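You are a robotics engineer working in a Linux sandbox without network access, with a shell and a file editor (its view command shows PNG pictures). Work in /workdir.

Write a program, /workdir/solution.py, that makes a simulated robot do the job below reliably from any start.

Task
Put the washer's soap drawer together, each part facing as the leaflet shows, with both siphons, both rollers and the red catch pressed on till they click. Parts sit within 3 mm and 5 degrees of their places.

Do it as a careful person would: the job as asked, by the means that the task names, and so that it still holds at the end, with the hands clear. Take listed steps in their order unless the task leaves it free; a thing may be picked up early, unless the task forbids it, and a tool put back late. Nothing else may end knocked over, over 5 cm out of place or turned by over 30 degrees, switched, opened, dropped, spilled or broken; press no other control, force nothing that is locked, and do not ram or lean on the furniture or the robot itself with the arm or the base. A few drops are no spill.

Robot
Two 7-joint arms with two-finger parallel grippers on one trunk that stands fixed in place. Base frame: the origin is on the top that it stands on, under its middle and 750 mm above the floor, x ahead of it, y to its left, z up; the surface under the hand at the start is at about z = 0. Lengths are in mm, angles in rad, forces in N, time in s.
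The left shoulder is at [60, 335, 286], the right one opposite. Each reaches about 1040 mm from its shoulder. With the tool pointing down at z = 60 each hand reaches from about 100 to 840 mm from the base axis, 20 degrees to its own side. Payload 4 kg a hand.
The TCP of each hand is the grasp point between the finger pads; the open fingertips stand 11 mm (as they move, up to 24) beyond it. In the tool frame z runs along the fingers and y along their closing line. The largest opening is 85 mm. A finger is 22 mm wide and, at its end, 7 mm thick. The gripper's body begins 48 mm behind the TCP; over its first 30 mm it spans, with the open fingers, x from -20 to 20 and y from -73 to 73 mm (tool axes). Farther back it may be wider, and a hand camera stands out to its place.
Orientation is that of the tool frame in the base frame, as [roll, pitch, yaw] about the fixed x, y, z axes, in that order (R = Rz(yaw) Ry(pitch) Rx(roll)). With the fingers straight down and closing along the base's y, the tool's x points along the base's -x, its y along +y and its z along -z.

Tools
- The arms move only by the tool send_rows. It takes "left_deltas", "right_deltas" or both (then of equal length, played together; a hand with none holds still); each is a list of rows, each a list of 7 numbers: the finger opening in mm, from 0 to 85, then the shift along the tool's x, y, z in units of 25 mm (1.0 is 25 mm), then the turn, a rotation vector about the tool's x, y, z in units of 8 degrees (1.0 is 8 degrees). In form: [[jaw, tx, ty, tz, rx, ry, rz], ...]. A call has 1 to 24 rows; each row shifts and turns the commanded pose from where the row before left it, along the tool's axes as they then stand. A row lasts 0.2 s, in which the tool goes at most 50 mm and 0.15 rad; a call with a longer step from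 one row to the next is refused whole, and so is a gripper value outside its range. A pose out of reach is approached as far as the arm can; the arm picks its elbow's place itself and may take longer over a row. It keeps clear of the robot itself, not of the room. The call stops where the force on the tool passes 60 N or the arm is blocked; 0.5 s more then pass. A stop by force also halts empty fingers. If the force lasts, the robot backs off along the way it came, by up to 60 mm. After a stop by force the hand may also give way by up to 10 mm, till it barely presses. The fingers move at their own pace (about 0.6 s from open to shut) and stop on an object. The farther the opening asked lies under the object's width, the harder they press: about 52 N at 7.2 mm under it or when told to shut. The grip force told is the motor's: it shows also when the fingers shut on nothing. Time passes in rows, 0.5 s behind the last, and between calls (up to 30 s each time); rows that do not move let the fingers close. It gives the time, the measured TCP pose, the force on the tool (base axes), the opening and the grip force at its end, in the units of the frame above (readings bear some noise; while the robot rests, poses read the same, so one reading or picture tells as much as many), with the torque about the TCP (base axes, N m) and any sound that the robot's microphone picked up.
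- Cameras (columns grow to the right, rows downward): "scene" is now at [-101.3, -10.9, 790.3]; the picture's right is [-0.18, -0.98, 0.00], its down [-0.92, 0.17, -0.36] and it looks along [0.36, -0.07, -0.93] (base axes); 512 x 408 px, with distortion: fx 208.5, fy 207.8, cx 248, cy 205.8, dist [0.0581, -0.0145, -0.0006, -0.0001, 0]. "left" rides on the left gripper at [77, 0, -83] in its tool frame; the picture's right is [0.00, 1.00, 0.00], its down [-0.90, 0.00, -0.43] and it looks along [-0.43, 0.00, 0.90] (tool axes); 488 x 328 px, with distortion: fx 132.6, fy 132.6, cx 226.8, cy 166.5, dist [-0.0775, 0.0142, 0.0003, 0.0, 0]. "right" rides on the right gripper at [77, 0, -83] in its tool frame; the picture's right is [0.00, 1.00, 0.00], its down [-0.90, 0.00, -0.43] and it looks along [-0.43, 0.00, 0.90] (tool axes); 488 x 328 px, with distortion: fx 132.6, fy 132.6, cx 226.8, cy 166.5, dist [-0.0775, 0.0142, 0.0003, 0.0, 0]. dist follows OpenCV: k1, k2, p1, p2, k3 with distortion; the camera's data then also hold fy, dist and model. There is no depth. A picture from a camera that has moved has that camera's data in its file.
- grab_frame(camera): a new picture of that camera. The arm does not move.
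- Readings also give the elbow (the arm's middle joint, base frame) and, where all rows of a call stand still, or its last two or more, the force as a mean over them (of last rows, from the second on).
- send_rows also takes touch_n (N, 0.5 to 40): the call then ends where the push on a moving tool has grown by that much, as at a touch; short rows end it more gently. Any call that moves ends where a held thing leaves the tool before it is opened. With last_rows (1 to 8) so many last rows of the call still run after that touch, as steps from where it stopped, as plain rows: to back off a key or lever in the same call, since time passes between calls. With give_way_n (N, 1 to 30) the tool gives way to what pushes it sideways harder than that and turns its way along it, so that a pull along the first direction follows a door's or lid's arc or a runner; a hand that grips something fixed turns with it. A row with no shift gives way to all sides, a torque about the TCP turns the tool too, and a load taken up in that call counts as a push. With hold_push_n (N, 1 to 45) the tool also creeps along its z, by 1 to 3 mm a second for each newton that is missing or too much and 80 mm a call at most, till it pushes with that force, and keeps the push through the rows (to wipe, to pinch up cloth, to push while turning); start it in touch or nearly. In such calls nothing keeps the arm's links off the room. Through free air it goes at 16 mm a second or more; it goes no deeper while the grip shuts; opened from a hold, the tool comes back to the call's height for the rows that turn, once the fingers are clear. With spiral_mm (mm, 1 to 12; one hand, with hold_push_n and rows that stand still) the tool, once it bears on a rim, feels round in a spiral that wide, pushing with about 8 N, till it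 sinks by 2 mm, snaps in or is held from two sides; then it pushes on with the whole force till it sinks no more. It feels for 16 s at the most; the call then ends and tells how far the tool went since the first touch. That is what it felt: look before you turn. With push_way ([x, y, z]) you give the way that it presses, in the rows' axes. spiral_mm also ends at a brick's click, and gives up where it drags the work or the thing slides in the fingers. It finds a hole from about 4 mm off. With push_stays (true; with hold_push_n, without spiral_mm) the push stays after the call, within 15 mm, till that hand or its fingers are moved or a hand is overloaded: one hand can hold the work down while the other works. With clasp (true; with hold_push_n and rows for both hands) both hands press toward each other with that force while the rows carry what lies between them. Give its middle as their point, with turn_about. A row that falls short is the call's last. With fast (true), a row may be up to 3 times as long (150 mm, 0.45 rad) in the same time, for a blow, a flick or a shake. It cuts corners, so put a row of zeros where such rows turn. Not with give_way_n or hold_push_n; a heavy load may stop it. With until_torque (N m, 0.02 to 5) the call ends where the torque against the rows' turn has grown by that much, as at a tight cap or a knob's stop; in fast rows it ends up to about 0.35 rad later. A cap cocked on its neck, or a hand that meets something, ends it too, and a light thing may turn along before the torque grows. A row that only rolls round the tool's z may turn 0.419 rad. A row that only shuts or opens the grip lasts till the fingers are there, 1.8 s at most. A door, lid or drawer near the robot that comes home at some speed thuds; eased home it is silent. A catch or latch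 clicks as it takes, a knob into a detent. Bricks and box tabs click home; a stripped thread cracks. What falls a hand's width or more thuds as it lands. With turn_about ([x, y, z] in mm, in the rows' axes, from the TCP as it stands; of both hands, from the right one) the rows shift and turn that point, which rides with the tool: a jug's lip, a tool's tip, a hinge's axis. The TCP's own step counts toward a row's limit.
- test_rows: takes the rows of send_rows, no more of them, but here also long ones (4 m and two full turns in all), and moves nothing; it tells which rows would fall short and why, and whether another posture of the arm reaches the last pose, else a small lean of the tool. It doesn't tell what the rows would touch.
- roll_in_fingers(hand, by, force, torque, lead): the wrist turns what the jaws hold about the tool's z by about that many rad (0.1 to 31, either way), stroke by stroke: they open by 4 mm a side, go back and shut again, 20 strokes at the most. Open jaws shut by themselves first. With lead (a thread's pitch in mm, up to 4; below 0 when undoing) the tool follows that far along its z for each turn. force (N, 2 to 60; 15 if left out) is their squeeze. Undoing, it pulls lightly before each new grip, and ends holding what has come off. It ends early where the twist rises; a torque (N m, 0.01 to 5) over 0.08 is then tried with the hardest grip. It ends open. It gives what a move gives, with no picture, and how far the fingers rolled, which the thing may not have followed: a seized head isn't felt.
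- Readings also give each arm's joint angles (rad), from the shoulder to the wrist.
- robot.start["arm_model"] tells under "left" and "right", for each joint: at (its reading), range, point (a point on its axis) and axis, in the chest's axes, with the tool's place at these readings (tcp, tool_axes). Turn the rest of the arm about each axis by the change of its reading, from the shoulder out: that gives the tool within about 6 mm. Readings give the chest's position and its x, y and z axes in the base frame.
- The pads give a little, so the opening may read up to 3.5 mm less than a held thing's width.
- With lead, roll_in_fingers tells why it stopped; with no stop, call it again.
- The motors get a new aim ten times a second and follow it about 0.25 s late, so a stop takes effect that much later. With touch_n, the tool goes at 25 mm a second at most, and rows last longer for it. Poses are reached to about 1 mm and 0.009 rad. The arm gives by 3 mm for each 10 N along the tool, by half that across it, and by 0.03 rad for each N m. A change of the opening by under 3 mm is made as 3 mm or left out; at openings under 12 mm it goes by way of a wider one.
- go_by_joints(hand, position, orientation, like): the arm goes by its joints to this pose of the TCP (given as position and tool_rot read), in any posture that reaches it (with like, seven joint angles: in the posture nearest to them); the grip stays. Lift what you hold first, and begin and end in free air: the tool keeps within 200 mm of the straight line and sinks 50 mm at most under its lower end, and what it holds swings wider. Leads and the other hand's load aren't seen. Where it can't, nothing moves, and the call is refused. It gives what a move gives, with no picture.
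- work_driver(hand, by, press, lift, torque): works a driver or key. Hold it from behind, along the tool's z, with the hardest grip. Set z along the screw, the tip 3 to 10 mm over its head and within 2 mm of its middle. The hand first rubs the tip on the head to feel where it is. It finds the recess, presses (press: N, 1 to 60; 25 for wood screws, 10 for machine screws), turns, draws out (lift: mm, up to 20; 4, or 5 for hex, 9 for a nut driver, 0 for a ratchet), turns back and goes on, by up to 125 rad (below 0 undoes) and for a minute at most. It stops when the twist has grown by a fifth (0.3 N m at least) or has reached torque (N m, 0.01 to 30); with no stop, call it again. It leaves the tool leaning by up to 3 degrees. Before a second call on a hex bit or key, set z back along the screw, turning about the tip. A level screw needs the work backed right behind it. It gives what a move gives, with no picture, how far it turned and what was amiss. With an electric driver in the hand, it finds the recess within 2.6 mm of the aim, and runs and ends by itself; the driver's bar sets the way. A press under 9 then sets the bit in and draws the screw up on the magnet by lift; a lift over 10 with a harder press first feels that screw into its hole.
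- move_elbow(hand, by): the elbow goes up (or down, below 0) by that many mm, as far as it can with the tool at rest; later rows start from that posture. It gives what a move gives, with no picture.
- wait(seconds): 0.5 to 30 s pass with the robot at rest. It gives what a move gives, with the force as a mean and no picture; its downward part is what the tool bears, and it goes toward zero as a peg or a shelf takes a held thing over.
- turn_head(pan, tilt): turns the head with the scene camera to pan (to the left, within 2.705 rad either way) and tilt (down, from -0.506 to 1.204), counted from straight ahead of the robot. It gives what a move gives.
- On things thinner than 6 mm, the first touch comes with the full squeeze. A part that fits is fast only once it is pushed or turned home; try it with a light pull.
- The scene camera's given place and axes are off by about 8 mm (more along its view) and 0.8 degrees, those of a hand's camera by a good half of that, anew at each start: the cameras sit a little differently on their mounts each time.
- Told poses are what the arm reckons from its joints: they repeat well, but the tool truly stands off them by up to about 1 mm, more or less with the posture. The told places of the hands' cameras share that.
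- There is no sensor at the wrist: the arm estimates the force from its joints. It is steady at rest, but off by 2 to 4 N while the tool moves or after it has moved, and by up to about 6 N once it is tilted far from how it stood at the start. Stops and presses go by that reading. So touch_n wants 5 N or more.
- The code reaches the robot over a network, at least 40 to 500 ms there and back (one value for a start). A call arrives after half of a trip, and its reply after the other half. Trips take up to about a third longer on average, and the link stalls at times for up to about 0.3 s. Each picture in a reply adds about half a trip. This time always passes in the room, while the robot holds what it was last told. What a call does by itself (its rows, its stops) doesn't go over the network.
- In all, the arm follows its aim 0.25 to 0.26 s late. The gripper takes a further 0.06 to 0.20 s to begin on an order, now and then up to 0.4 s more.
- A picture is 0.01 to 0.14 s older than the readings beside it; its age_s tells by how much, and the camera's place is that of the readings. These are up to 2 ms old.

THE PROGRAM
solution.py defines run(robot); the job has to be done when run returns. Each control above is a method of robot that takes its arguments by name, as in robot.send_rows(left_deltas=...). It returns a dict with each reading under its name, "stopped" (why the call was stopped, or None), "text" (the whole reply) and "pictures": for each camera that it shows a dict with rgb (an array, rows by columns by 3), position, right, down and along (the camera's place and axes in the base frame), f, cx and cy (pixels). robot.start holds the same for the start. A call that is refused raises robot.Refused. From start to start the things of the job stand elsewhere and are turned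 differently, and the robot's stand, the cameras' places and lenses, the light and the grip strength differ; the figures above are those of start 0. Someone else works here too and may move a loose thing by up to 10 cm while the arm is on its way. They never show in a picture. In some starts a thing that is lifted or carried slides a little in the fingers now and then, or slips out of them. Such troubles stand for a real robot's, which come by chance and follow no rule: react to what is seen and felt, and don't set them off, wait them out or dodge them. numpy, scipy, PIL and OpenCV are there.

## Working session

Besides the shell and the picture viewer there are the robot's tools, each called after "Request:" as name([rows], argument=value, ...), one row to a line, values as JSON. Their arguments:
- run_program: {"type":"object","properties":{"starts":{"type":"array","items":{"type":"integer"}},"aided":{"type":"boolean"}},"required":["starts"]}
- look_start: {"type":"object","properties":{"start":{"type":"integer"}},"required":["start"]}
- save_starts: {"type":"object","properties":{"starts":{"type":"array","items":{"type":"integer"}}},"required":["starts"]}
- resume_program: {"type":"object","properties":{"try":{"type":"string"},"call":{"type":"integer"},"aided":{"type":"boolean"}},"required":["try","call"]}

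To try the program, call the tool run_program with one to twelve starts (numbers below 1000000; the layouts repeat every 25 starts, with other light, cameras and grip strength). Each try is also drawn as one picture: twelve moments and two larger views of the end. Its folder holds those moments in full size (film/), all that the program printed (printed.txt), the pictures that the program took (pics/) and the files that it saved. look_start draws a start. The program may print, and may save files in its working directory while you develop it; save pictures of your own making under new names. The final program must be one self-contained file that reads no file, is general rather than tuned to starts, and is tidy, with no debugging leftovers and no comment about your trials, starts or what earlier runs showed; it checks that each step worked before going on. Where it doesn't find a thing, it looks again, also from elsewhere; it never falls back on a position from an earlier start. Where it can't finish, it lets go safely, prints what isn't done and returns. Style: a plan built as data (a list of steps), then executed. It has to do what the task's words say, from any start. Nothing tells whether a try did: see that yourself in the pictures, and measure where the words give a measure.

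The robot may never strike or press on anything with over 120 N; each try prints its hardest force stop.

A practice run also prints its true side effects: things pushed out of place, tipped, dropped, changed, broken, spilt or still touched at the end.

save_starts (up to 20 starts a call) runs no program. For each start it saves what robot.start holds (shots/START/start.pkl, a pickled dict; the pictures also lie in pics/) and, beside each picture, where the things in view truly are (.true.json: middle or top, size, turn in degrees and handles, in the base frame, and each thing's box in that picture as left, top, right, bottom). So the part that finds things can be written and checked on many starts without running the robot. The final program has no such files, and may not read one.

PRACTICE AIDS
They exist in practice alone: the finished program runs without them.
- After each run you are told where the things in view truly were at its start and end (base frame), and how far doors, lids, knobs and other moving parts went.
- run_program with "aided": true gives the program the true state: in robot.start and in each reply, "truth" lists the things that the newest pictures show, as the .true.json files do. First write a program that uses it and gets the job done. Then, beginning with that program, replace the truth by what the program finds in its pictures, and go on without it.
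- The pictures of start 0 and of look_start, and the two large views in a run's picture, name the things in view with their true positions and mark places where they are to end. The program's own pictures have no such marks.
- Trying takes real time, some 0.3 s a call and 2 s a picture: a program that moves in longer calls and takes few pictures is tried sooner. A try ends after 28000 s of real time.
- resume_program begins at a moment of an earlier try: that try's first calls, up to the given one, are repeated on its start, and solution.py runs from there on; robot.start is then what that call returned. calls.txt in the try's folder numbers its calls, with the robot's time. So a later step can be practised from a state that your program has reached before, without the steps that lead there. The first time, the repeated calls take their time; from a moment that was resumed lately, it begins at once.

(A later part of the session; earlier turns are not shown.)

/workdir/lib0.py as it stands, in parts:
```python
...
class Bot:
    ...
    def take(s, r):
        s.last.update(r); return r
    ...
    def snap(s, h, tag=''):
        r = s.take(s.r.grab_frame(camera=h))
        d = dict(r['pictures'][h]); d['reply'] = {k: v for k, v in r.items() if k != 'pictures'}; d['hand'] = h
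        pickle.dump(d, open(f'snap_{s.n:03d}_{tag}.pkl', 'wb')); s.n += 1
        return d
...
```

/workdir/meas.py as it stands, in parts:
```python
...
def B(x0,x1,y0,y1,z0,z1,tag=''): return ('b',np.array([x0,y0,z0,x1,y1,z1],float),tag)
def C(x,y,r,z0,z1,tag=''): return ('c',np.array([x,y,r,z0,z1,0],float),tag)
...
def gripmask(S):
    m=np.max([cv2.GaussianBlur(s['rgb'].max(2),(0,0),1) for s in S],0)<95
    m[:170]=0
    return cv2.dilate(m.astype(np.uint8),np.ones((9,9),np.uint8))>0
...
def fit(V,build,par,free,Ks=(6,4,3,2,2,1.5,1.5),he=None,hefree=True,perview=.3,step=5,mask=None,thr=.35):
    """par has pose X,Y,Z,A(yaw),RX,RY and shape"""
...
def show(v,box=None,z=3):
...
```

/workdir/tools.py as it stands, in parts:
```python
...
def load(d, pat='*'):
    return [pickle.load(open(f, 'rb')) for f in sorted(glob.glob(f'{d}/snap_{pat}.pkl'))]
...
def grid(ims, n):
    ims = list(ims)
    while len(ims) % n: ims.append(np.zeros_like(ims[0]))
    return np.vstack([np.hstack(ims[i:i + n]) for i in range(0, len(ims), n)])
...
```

View /workdir/v/a.png

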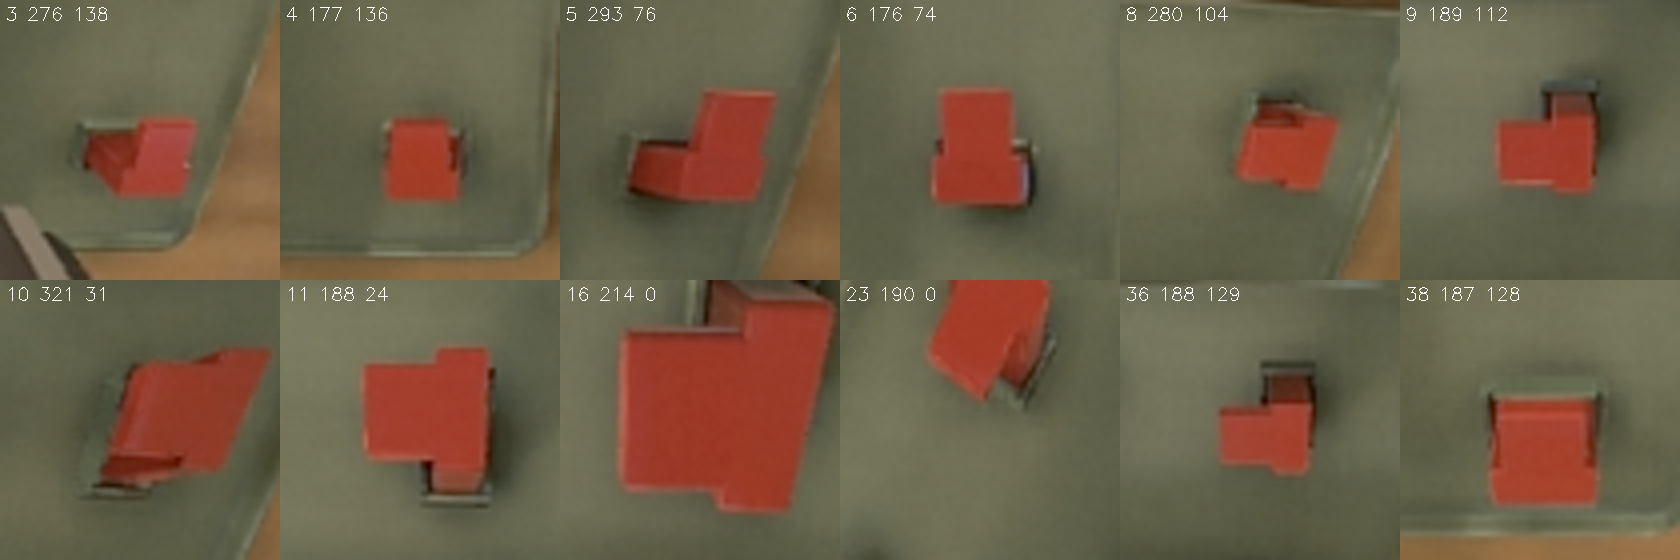

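```bash
cd /workdir; cat > m_trim2.py <<'E'
from meas import *
V=load('runs/008_start24'); mask=gripmask(V); he=pickle.load(open('he24.pkl','rb'))
V=[V[i] for i in (0,1,2,3,4,5,6,7,8,9,10,11,12,13,14,15,16,17,22,23,36,37,38)]
out=[]
def best(V,n,z=3,box=390):
    Q=sorted([v for v in V if 'dbg' in v and len(v['dbg'][0])>20],key=lambda v:-np.ptp(v['dbg'][0],axis=0).prod())
    r=[show(v,box,z) for v in Q[:n]]
    for v in V: v.pop('dbg',0)
    return r
def panel(q):
    return [B(-q['w'],q['w'],q['y0'],q['y1'],0,q['h'])]+[C(s*q['tx'],q['ty'],q['tr'],q['t0'],q['t1']) for s in(-1,1)]+[C(s*q['tx'],q['ty'],q['hr'],q['t0'],q['t1'],'h') for s in(-1,1)]
q=dict(X=324,Y=-443,Z=4,A=8,w=105,y0=-14,y1=-1,h=74,tx=68,ty=11,tr=7.5,t0=10,t1=50,hr=4.5)
q,_,_=fit(V,panel,q,[k for k in q if k not in('Z','ty')],Ks=(5,4,3,3,2,2,1.5),he=he,hefree=False,mask=mask,step=4)
crop=lambda i,x,y,z=3:show(V[i],z=z)[y*z:(y+130)*z,x*z:(x+130)*z]
out+=[crop(3,200,0),crop(4,50,0),crop(14,100,70),crop(1,200,80),crop(6,60,40),crop(5,150,40),crop(12,130,30),crop(15,230,80)]; best(V,0)
def catch(q): return [B(-q['w'],q['w'],q['y0'],q['y1'],8,q['h']),B(-q['lw'],q['lw'],q['ly'],q['y0'],q['l0'],q['l1'])]
q=dict(X=383,Y=-343,Z=4,A=-82,w=12,y0=2,y1=14,h=30,lw=10,ly=-14,l0=26,l1=30)
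q,_,_=fit(V,catch,q,[k for k in q if k not in('Z','y1')],Ks=(4,3,3,2,2,1.5),he=he,hefree=False,mask=mask,step=2); out+=best(V,2,z=5)
for X,Y in((237,-400),(307,-354)):
    q=dict(X=X,Y=Y,Z=4,A=0,r=12,h=14,hr=3.5)
    q,_,_=fit(V,lambda q:[C(0,0,q['r'],0,q['h']),C(0,0,q['hr'],0,q['h'],'h')],q,['X','Y','r','h','hr'],Ks=(4,3,2,2,1.5),he=he,hefree=False,mask=mask,step=3,thr=.2); out+=best(V,1,z=6)
cv2.imwrite('v/a.png',grid(out,4))
E
time python3 m_trim2.py
```

```text
n 5478 mad 0.171 he [ 3.72  1.2   3.28 -0.35  0.35 -0.18] viewdev [0.17 0.16 0.14 0.02 0.02 0.02]
X=324.72 Y=-443.10 A=7.98 w=104.98 y0=-17.63 y1=-0.32 h=74.09 tx=68.09 tr=7.93 t0=8.93 t1=50.32 hr=4.28
n 1687 mad 0.246 he [ 3.72  1.2   3.28 -0.35  0.35 -0.18] viewdev [0.1  0.12 0.05 0.01 0.01 0.01]
X=383.33 Y=-342.94 A=-81.97 w=11.84 y0=1.84 h=29.73 lw=9.14 ly=-13.53 l0=25.28 l1=29.17
n 1326 mad 0.176 he [ 3.72  1.2   3.28 -0.35  0.35 -0.18] viewdev [0.19 0.09 0.11 0.01 0.02 0.01]
X=237.72 Y=-400.65 r=11.94 h=13.98 hr=3.34
n 1346 mad 0.168 he [ 3.72  1.2   3.28 -0.35  0.35 -0.18] viewdev [0.15 0.11 0.05 0.01 0.01 0.  ]
X=307.16 Y=-353.59 r=11.94 h=13.94 hr=3.22
real	0m3.500s
user	0m3.704s
sys	0m0.413s
```

View /workdir/v/a.png

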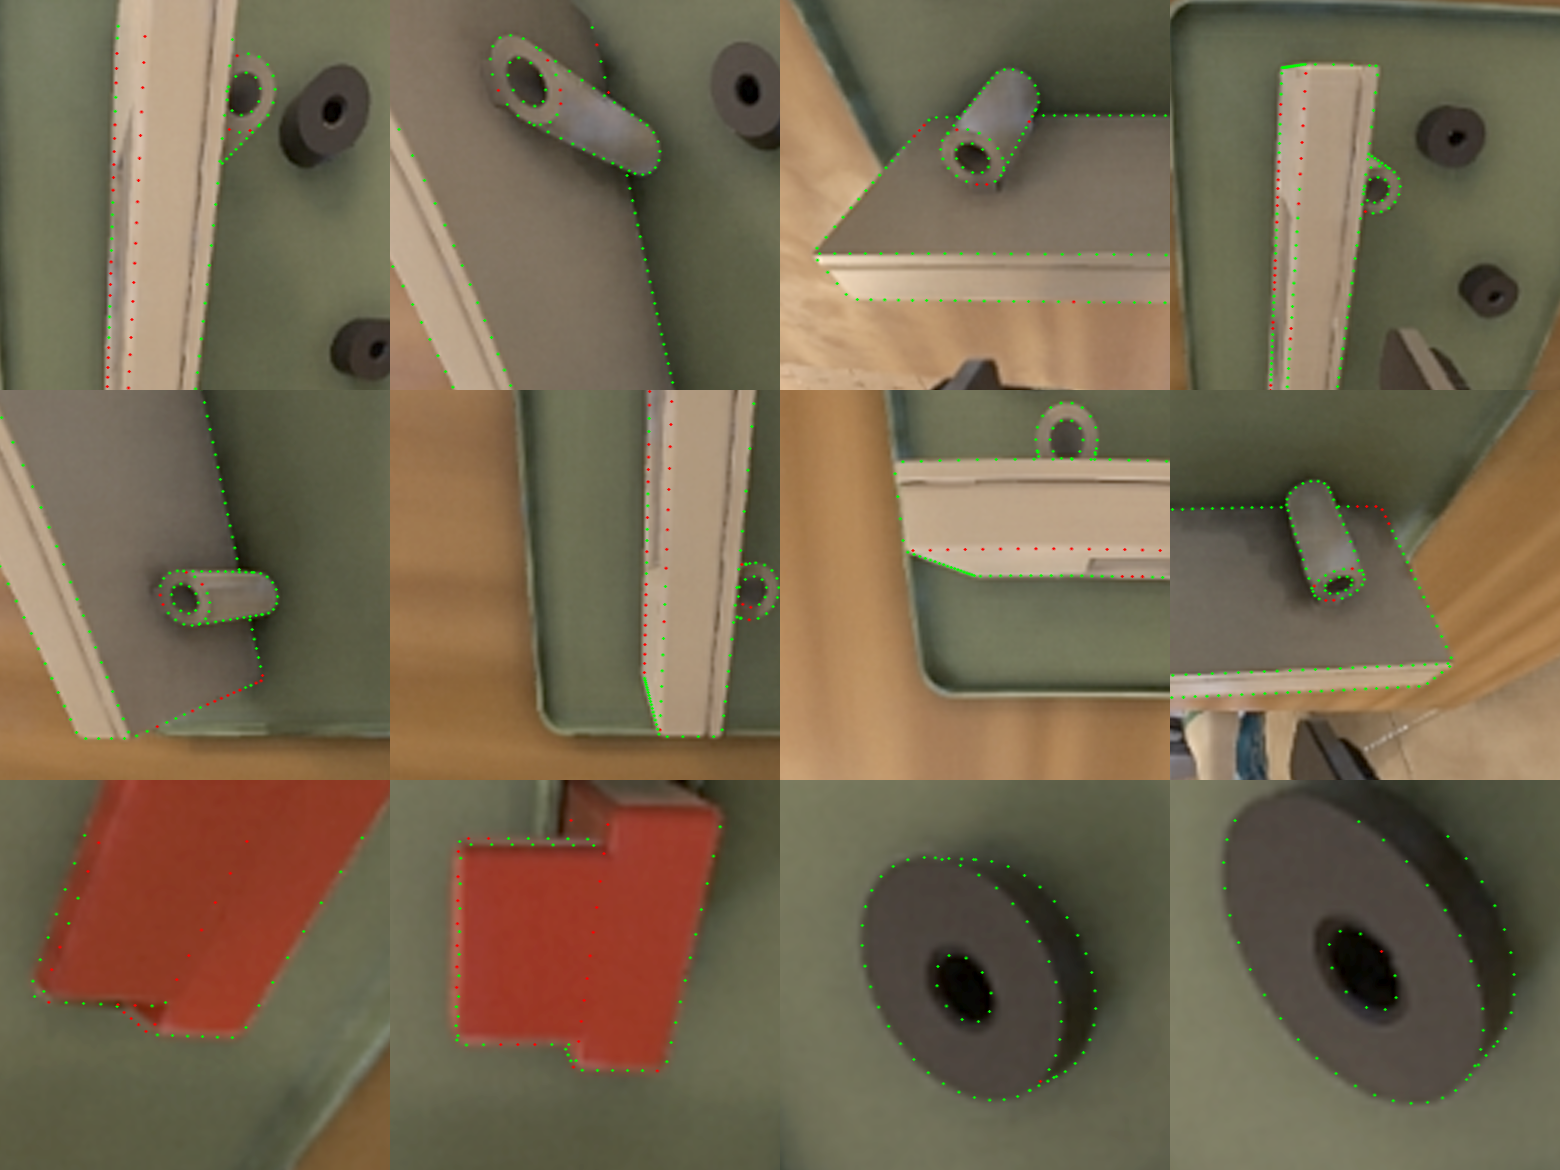

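```bash
cd /workdir
cat > s_kin.py <<'E'
import numpy as np
import cv2
from scipy import ndimage
from scipy.spatial.transform import Rotation

HANDS = ("left", "right")
UP = np.array([0.0, 0.0, 1.0])


# ---------------------------------------------------------------- geometry

def frame(place=(0, 0, 0), turn=None):
    """A 4x4 pose from a position and a rotation matrix."""
    pose = np.eye(4)
    pose[:3, 3] = place
    if turn is not None:
        pose[:3, :3] = turn
    return pose


def turned(axis, degrees):
    return frame(turn=Rotation.from_euler(axis, degrees, degrees=True).as_matrix())


def flat(x, y, z, yaw):
    return frame((x, y, z)) @ turned("z", yaw)


def nudge(change):
    """The pose of a shift (mm) and a rotation vector (degrees)."""
    return frame(change[:3], cv2.Rodrigues(np.radians(np.asarray(change[3:], float)))[0])


def apart(a, b):
    """Shift and rotation vector that lead from pose a to pose b, in a's axes."""
    step = inv(a) @ b
    return np.r_[step[:3, 3], Rotation.from_matrix(step[:3, :3]).as_rotvec(degrees=True)]


def inv(pose):
    return frame(-pose[:3, :3].T @ pose[:3, 3], pose[:3, :3].T)


def carry(pose, points):
    return points @ pose[:3, :3].T + pose[:3, 3]


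def raised(pose, height):
    return frame((0, 0, height)) @ pose


def yaw_of(pose):
    return np.degrees(np.arctan2(pose[1, 0], pose[0, 0]))


def lean_of(pose):
    return np.degrees(np.arccos(np.clip(pose[2, 2], -1, 1)))


def unit(vectors):
    return vectors / (np.linalg.norm(vectors, axis=-1, keepdims=True) + 1e-12)


POINTING_DOWN = turned("y", 180)


# ---------------------------------------------------------------- arm kinematics

class Chain:
    """Forward and inverse kinematics of one arm, for many postures at once."""

    def __init__(self, model, chest):
        self.at = np.array(model["at"])
        self.limits = np.array(model["range"])
        self.points = carry(chest, np.array(model["point"]))
        self.axes = unit(np.array(model["axis"])) @ chest[:3, :3].T
        self.tool = chest @ frame(model["tcp"], Rotation.from_matrix(np.array(model["tool_axes"]).T).as_matrix())
        self.cross = np.array([np.cross(np.eye(3), axis) for axis in self.axes])

    def forward(self, joints):
        """Tool poses, joint places and joint axes for an array of postures."""
        change = np.atleast_2d(joints) - self.at
        turn = np.tile(np.eye(3), (len(change), 1, 1))
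        shift = np.zeros((len(change), 3))
        points, axes = [], []
        for j, cross in enumerate(self.cross):
            points.append(turn @ self.points[j] + shift)
            axes.append(turn @ self.axes[j])
            angle = change[:, j, None, None]
            turn = turn @ (np.eye(3) + np.sin(angle) * cross + (1 - np.cos(angle)) * (cross @ cross))
            shift = points[-1] - turn @ self.points[j]
        tools = np.tile(np.eye(4), (len(change), 1, 1))
        tools[:, :3, :3] = turn @ self.tool[:3, :3]
        tools[:, :3, 3] = turn @ self.tool[:3, 3] + shift
        return tools, np.stack(points, 1), np.stack(axes, 1)
E
cat > k1.py <<'E'
from s_kin import *
import pickle
d=pickle.load(open('shots/0/start.pkl','rb')); e=pickle.load(open('shots/21/start.pkl','rb'))
np.set_printoptions(suppress=True,precision=2,linewidth=150)
for h in HANDS:
    c=Chain(d['arm_model'][h],frame(d['chest position'],np.array(d['chest axes']).T))
    T,P,A=c.forward(e[h+'_joint angles']); print(T[0,:3,3],e[h+'_position'],P[0,3],e[h+'_elbow'],T[0,:3,:3].ravel())
    T,P,A=c.forward(np.zeros(7)); print(P[0],A[0],T[0])
    for q in ([0,.5,0,1.3,0,np.pi-1.8,0],[0,.5,0,1.3,0,np.pi-1.8,np.pi/2]):
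        T,P,A=c.forward(q); print(T[0,:3].ravel())
E
python3 k1.py
```

```text
[399.75 483.96 312.08] [399.7, 483.3, 311.5] [148.19 310.16 696.96] [147.8, 309.9, 697.0] [-1. -0.  0. -0.  1.  0. -0.  0. -1.]
[[  59.93  330.08  157.6 ]
 [  59.9   335.49  285.9 ]
 [  59.88  341.86  496.33]
 [  59.93  335.49  706.7 ]
 [  59.87  329.06  915.14]
 [  59.86  328.86 1021.07]
 [  59.91  328.75 1188.57]] [[ 0.  0. -1.]
 [ 0.  1.  0.]
 [-0. -0.  1.]
 [ 0.  1.  0.]
 [-0. -0.  1.]
 [ 0.  1. -0.]
 [-0. -0.  1.]] [[  -1.     -0.     -0.     59.89]
 [   0.     -1.     -0.    328.81]
 [  -0.     -0.      1.   1330.57]
 [   0.      0.      0.      1.  ]]
[  1.    -0.     0.   567.8   -0.    -1.    -0.   328.64   0.     0.    -1.   274.31]
[ -0.    -1.     0.   567.87  -1.     0.    -0.   328.57   0.    -0.    -1.   274.31]
[451.57  85.29 310.42] [452.1, 84.8, 310.3] [ 232.81 -141.15  619.72] [232.9, -141.0, 620.0] [-1. -0.  0. -0.  1.  0. -0.  0. -1.]
[[  59.67 -329.92  157.6 ]
 [  59.67 -335.24  285.9 ]
 [  59.66 -341.7   496.29]
 [  59.7  -335.28  706.63]
 [  59.66 -328.93  915.07]
 [  59.67 -328.73 1021.02]
 [  59.68 -328.5  1188.42]] [[ 0.  0.  1.]
 [ 0.  1.  0.]
 [-0. -0. -1.]
 [ 0.  1. -0.]
 [-0. -0. -1.]
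 [ 0.  1. -0.]
 [-0. -0. -1.]] [[  -1.     -0.      0.     59.67]
 [   0.     -1.      0.   -328.48]
 [   0.      0.      1.   1330.52]
 [   0.      0.      0.      1.  ]]
[   1.     -0.     -0.    567.58   -0.     -1.      0.   -328.72   -0.     -0.     -1.    274.22]
[   0.      1.     -0.    567.57    1.     -0.      0.   -328.71    0.     -0.     -1.    274.22]
```

```bash
cd /workdir; cat >> s_kin.py <<'E'

    def inverse(self, tools, swivel=0.0):
        """Elbow-up postures for tool poses, with the third joint at `swivel`; NaN where there is none."""
        tools = np.asarray(tools).reshape(-1, 4, 4)
        straight = self.forward(np.zeros(7))
        corner = straight[1][0]
        upper, fore, hand = corner[3, 2] - corner[1, 2], corner[5, 2] - corner[3, 2], straight[0][0, 2, 3] - corner[5, 2]
        sense = straight[2][0, 0, 2]
        reach = tools[:, :3, 3] - hand * tools[:, :3, 2] - corner[1]
        span = np.linalg.norm(reach, axis=1)
        bend = np.arccos(np.clip((span ** 2 - upper ** 2 - fore ** 2) / (2 * upper * fore), -0.95, 0.995))
        azimuth = np.arctan2(reach[:, 1], reach[:, 0])
        joints = np.zeros((len(tools), 7))
        joints[:, 0] = sense * azimuth
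        joints[:, 1] = np.arccos(reach[:, 2] / span) - np.arctan2(fore * np.sin(bend), upper + fore * np.cos(bend))
        joints[:, 3] = bend
        joints[:, 5] = np.pi - joints[:, 1] - bend
        joints[:, 6] = sense * (np.arctan2(tools[:, 1, 0], tools[:, 0, 0]) - azimuth)
        free = [0, 1, 3, 4, 5, 6]
        for k in range(14):
            joints[:, 2] = np.asarray(swivel) * min(1.0, k / 4)
            now, points, axes = self.forward(joints)
            miss = np.c_[(tools[:, :3, 3] - now[:, :3, 3]) / 300,
                         0.5 * np.cross(now[:, :3, :3], tools[:, :3, :3], axis=1).sum(2)]
            slopes = np.concatenate([np.cross(axes, now[:, None, :3, 3] - points) / 300, axes], 2)[:, free]
            normal = slopes @ slopes.transpose(0, 2, 1) + 1e-4 * np.eye(6)
            joints[:, free] += np.clip(np.linalg.solve(normal, slopes @ miss[..., None])[..., 0], -0.4, 0.4)
        joints = (joints + np.pi) % (2 * np.pi) - np.pi
        joints[np.abs(miss).max(1) > 2e-3] = np.nan
        return joints

    def slack(self, joints):
        """How far (rad) each posture stays from the nearest end of a joint's range."""
        return np.nan_to_num(np.minimum(joints - self.limits[:, 0], self.limits[:, 1] - joints).min(-1), nan=-9)
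E
cat > main.py <<'E'
def run(robot):
    np.set_printoptions(suppress=True,precision=2,linewidth=150)
    d=robot.start; b=Bot(robot)
    C={h:Chain(d['arm_model'][h],frame(d['chest position'],np.array(d['chest axes']).T)) for h in HANDS}
    def J(h,x,y,z,yaw,tilt=0,sw=0,say=True):
        T=flat(x,y,z,yaw)@turned('y',-tilt)@POINTING_DOWN; q=C[h].inverse(T,sw)[0]
        if np.isnan(q).any(): print('no ik',x,y,z); return
        t0=b.last['time_s']
        try: r=b.take(robot.go_by_joints(hand=h,position=list(map(float,T[:3,3])),orientation=list(map(float,Rotation.from_matrix(T[:3,:3]).as_euler('xyz'))),like=list(map(float,q))))
        except robot.Refused as e: print('refused',(x,y,z,yaw,tilt),q,e); return
        extra={k:v for k,v in r.items() if not k.startswith(('left_','right_','chest','head','text','truth','time','pict'))}
        print(h,(x,y,z,yaw,tilt),'dt',round(r['time_s']-t0,1),'q',q,'dq',np.array(r[h+'_joint angles'])-q,'err',b.pose(h)[0]-T[:3,3],extra)
        return r
    J('right',250,-600,300,100)
    J('left',330,250,200,180)
    J('left',308,-125,200,60)
    J('left',308,-125,200,-90,sw=.5)
    J('left',308,-125,200,-100,sw=-.5)
    J('left',300,-300,200,120)
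    J('left',308,-125,200,180)
    for w in (85,60,40,25,12,0):
        b.take(robot.send_rows(left_deltas=[[w,0,0,0,0,0,0]])); print(w,b.last['left_width'],b.last['left_grip_force'],b.last['time_s'])
        b.snap('left',f'w{w}')
    b.jaw['left']=30
    J('left',240,310,120,175,tilt=12); 
    J('left',200,320,120,175,tilt=20); 
    J('left',200,320,70,175,tilt=20); 
    J('left',180,320,70,175,tilt=25); 
    J('left',160,320,70,175,tilt=30); 
    J('left',200,320,150,175,tilt=20); 
    J('left',200,100,150,120,tilt=0); 
    J('left',140,80,100,120,tilt=0); 
    J('left',100,70,100,180,tilt=0); 
    J('left',79,61,60,200,tilt=0); 
    J('left',79,61,50,215,tilt=10); 
    J('left',200,100,200,120,tilt=0); 
    J('left',640,-60,100,180,tilt=0); 
E
cat lib0.py s_kin.py main.py > solution.py
```

```text
(no output)
```

Request:
run_program(starts=[1], aided=true)

```text
start 1: the program ran to its end; ended at 87 s after 32 calls; force stops 1, the hardest at 68 N; side effects: soap drawer leaflet is still touched; picture: runs/009_start1/film.png
truly, at the start (base frame, mm): soap drawer body middle [308.0, -125.0, 30.0], turned 164.0 degrees; softener cover middle [307.0, 274.0, 22.0], turned 171.0 degrees; bleach cover middle [234.0, 170.0, 21.0], turned 80.0 degrees; wide gate middle [417.0, 190.0, 42.0], turned -100.0 degrees; narrow gate middle [433.0, 280.0, 42.0], turned -100.0 degrees; drawer front panel middle [334.0, -446.0, 41.0], turned 5.0 degrees; softener siphon middle [232.0, 225.0, 24.0], turned -100.0 degrees; bleach siphon middle [248.0, 313.0, 24.0], turned -100.0 degrees; glide roller middle [265.0, -403.0, 11.0], turned 27.0 degrees; glide roller middle [322.0, -356.0, 11.0], turned -85.0 degrees; release catch middle [399.0, -350.0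, 19.0], turned -85.0 degrees; soap drawer leaflet middle [589.0, -59.0, 133.0], turned -90.0 degrees; soap drawer trim tray middle [331.0, -410.0, 6.0], turned -85.0 degrees; soap drawer insert tray middle [328.0, 253.0, 10.0], turned -100.0 degrees
truly, at the end (base frame, mm): soap drawer body middle [308.0, -125.0, 30.0], turned 164.0 degrees; softener cover middle [307.0, 274.0, 22.0], turned 171.0 degrees; bleach cover middle [234.0, 170.0, 21.0], turned 80.0 degrees; wide gate middle [417.0, 190.0, 42.0], turned -100.0 degrees; narrow gate middle [433.0, 280.0, 42.0], turned -100.0 degrees; drawer front panel middle [334.0, -446.0, 41.0], turned 5.0 degrees; softener siphon middle [232.0, 225.0, 24.0], turned -100.0 degrees; bleach siphon middle [248.0, 313.0, 24.0], turned -100.0 degrees; glide roller middle [265.0, -403.0, 11.0], turned 27.0 degrees; glide roller middle [322.0, -356.0, 11.0], turned -85.0 degrees; release catch middle [399.0, -350.0, 19.0], turned -85.0 degrees; soap drawer leaflet middle [624.0, -57.0, 143.0], turned -90.0 degrees; spray bottle trigger middle [450.0, -749.0, 97.0], turned to -0.0 degrees (shut 0.0, open 20.0); soap drawer trim tray middle [331.0, -410.0, 6.0], turned -85.0 degrees; spray bottle middle [450.0, -785.0, 7.0], turned -90.0 degrees; soap drawer insert tray middle [328.0, 253.0, 10.0], turned -100.0 degrees
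truly, parts that move: spray bottle trigger turns from 0 (shut) to 20 (open) degrees: -0 at the start, -0 to -0 on the way, -0 at the end
3.3
0 0.0 36.5 54.4
left (240, 310, 120, 175, 12) dt 3.9 q [ 0.1   0.22  0.    2.41 -0.    0.72 -0.01] dq [-0.   -0.    0.    0.   -0.   -0.    0.01] err [-0.3  0.4 -0.4] {'stopped': None}
left (200, 320, 120, 175, 20) dt 1.1 q [0.07 0.26 0.   2.43 0.01 0.81 0.01] dq [ 0.01  0.    0.01  0.   -0.   -0.    0.  ] err [-0.1 -0.1 -0.6] {'stopped': None}
left (200, 320, 70, 175, 20) dt 1.4 q [0.07 0.43 0.   2.49 0.01 0.57 0.01] dq [ 0.01  0.    0.01 -0.   -0.01  0.    0.01] err [ 0.  -0.4  0.2] {'stopped': None}
left (180, 320, 70, 175, 25) dt 0.9 q [0.08 0.48 0.   2.48 0.01 0.62 0.  ] dq [ 0.    0.    0.01  0.   -0.01 -0.    0.01] err [-0.2  0.1 -0.5] {'stopped': None}
left (160, 320, 70, 175, 30) dt 0.9 q [0.09 0.53 0.   2.48 0.   0.66 0.  ] dq [-0.   -0.    0.01 -0.   -0.01  0.    0.01] err [-0.2  0.   0.1] {'stopped': None}
left (200, 320, 150, 175, 20) dt 1.7 q [0.07 0.17 0.   2.38 0.01 0.95 0.01] dq [ 0.    0.    0.01  0.   -0.   -0.    0.  ] err [-0.2  0.2 -0.1] {'stopped': None}
left (200, 100, 150, 120, 0) dt 3.1 q [1.02 0.16 0.   2.28 0.   0.69 0.03] dq [-0.08  0.01 -0.09 -0.    0.02 -0.   -0.02] err [ 0.1 -0.5 -0.5] {'stopped': None}
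left (140, 80, 100, 120, 0) dt 1.5 q [ 1.26  0.29  0.    2.38  0.    0.47 -0.21] dq [ 0.01  0.    0.02 -0.   -0.01 -0.    0.01] err [ 0.1 -0.3 -0.1] {'stopped': None}
left (100, 70, 100, 180, 0) dt 4.2 q [ 1.41  0.29  0.    2.38  0.    0.47 -1.41] dq [-0.01 -0.   -0.02 -0.    0.01  0.   -0.01] err [-0.4 -0.4  0.1] {'stopped': None}
left (79, 61, 60, 200, 0) dt 2.0 q [ 1.5   0.43  0.    2.41 -0.    0.31 -1.85] dq [ 0.02 -0.    0.03  0.   -0.04 -0.01  0.05] err [ 0.7  0.1 -0.3] {'stopped': None}
left (79, 61, 50, 215, 10) dt 3.3 q [ 1.31  0.46  0.    2.49 -0.9   0.21 -1.04] dq [ 0.    0.    0.   -0.    0.02  0.   -0.01] err [ 0.1 -0.2 -0.2] {'stopped': None}
left (200, 100, 200, 120, 0) dt 3.8 q [1.02 0.06 0.   2.19 0.   0.9  0.03] dq [-0.04  0.   -0.03 -0.   -0.    0.    0.  ] err [ 0.4 -0.1  0.2] {'stopped': None}
left (640, -60, 100, 180, 0) dt 4.4 q [ 0.59  1.17  0.    0.53  0.    1.44 -0.59] dq [ 0.05 -0.13 -0.02  0.11 -0.01  0.07  0.04] err [-59.9 -16.7  56.4] {'stopped': 'stopped (left hand): the force on the tool passed its limit at 68 N (the readings are from after the stop); the commanded pose is now the measured one', 'stops so far': '1, the hardest at 68 N', 'stopped (left hand)': 'the force on the tool passed its limit at 68 N (the readings are from after the stop); the commanded pose is now the measured one'}
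```

```bash
cd /workdir; head -13 runs/009_start1/printed.txt | cut -c1-250; cat > g1.py <<'E'
from meas import *
V=load('runs/009_start1'); he=np.array([-3.03,1.67,6,-.4,.01,-.27])
AX=np.array([[0, 1, 0], [-.9023, 0, -.4312], [-.4312, 0, .9023]])
out=[]
for v,w in zip(V,(85,60,40,25,12,0)):
    v.update(position=np.array([77.4,0,-82.7]),right=AX[0],down=AX[1],along=AX[2])
    tip=24-13*(w/85)**2.5
    def f(q): return [B(-q['x'],q['x'],q['a'],q['a']+q['t'],q['z']-37,q['z']),B(-q['x'],q['x'],-q['b']-q['t'],-q['b'],q['z']-37,q['z'])]
    q=dict(X=0,Y=0,Z=0,A=0,x=11,a=w/2,b=w/2,t=7,z=tip)
    q,_,_=fit([v],f,q,['a','b','z','t','X'] if w>0 else ['z','t'],Ks=(5,4,3,2,2),he=he,hefree=False,perview=.001,step=2,thr=.2)
    out.append(show(v,z=2)[:] if 0 else None)
    im=cv2.resize(v['rgb'][:,:,::-1],None,fx=2,fy=2,interpolation=cv2.INTER_CUBIC); im=(255*(im/255.)**.5).astype(np.uint8)
    for a in v['dbg'][0]: cv2.circle(im,tuple(np.round(a*2+.5).astype(int)),1,(0,255,0),-1)
    out[-1]=im[280:,130:800]
cv2.imwrite('v/a.png',grid(out,2))
E
python3 g1.py
```

```text
right (250, -600, 300, 100, 0) dt 9.1 q [-0.96  0.07  0.    1.81 -0.    1.26 -0.43] dq [-0.07  0.01 -0.08 -0.01  0.01  0.   -0.01] err [ 0.3 -0.1  0.2] {'stopped': None}
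left (330, 250, 200, 180, 0) dt 8.6 q [ 0.28  0.08  0.    2.16  0.    0.9  -0.28] dq [ 0.05 -0.    0.06  0.   -0.01 -0.    0.01] err [ 0.4  0.  -0.6] {'stopped': None}
left (308, -125, 200, 60, 0) dt 4.5 q [1.07 0.58 0.   1.41 0.   1.15 1.02] dq [-0.02  0.   -0.03 -0.01  0.02  0.01 -0.01] err [ 0.2 -0.3  0.2] {'stopped': None}
left (308, -125, 200, -90, 0) dt 10.6 q [ 1.36  0.61  0.5   1.42 -0.3   1.19 -2.4 ] dq [ 0.02  0.    0.03  0.   -0.02  0.    0.02] err [ 0.2 -0.4  0.5] {'stopped': None}
left (308, -125, 200, -100, 0) dt 3.2 q [ 0.78  0.64 -0.5   1.4   0.31  1.19 -2.71] dq [ 0.02 -0.01  0.04 -0.   -0.03 -0.    0.02] err [ 0.3 -0.4  0.4] {'stopped': None}
left (300, -300, 200, 120, 0) dt 8.0 q [ 1.2   1.03  0.    0.53  0.    1.59 -0.16] dq [-0.01  0.01 -0.04 -0.02  0.04  0.01 -0.01] err [ 0.2 -0.5 -0.1] {'stopped': None}
left (308, -125, 200, 180, 0) dt 3.4 q [ 1.07  0.58  0.    1.41  0.    1.15 -1.07] dq [ 0.01 -0.    0.01  0.01 -0.01 -0.01  0.  ] err [0.3 0.  0.1] {'stopped': None}
85 85.1 0.1 48.2
60 60.5 0.0 49.5
40 40.5 0.1 50.6
25 25.3 0.0 52.0
12 12.4 0.2 53.3
0 0.0 36.5 54.4
n 183 mad 0.244 he [-3.03  1.67  6.   -0.4   0.01 -0.27] viewdev [0. 0. 0. 0. 0. 0.]
a=42.22? b=42.01 z=9.41? t=5.97 X=2.09?
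n 191 mad 0.168 he [-3.03  1.67  6.   -0.4   0.01 -0.27] viewdev [0. 0. 0. 0. 0. 0.]
a=30.39 b=30.08 z=18.33? t=6.44 X=0.64?
n 184 mad 0.14 he [-3.03  1.67  6.   -0.4   0.01 -0.27] viewdev [0. 0. 0. 0. 0. 0.]
a=20.88 b=20.47 z=23.27? t=6.78 X=-0.92?
n 183 mad 0.142 he [-3.03  1.67  6.   -0.4   0.01 -0.27] viewdev [0. 0. 0. 0. 0. 0.]
a=13.24 b=12.85 z=25.09? t=6.91 X=-1.28?
n 181 mad 0.18 he [-3.03  1.67  6.   -0.4   0.01 -0.27] viewdev [0. 0. 0. 0. 0. 0.]
a=6.54 b=6.23 z=24.93? t=6.68 X=-0.69?
n 61 mad 0.265 he [-3.03  1.67  6.   -0.4   0.01 -0.27] viewdev [0. 0. 0. 0. 0. 0.]
z=23.92 t=5.75
```

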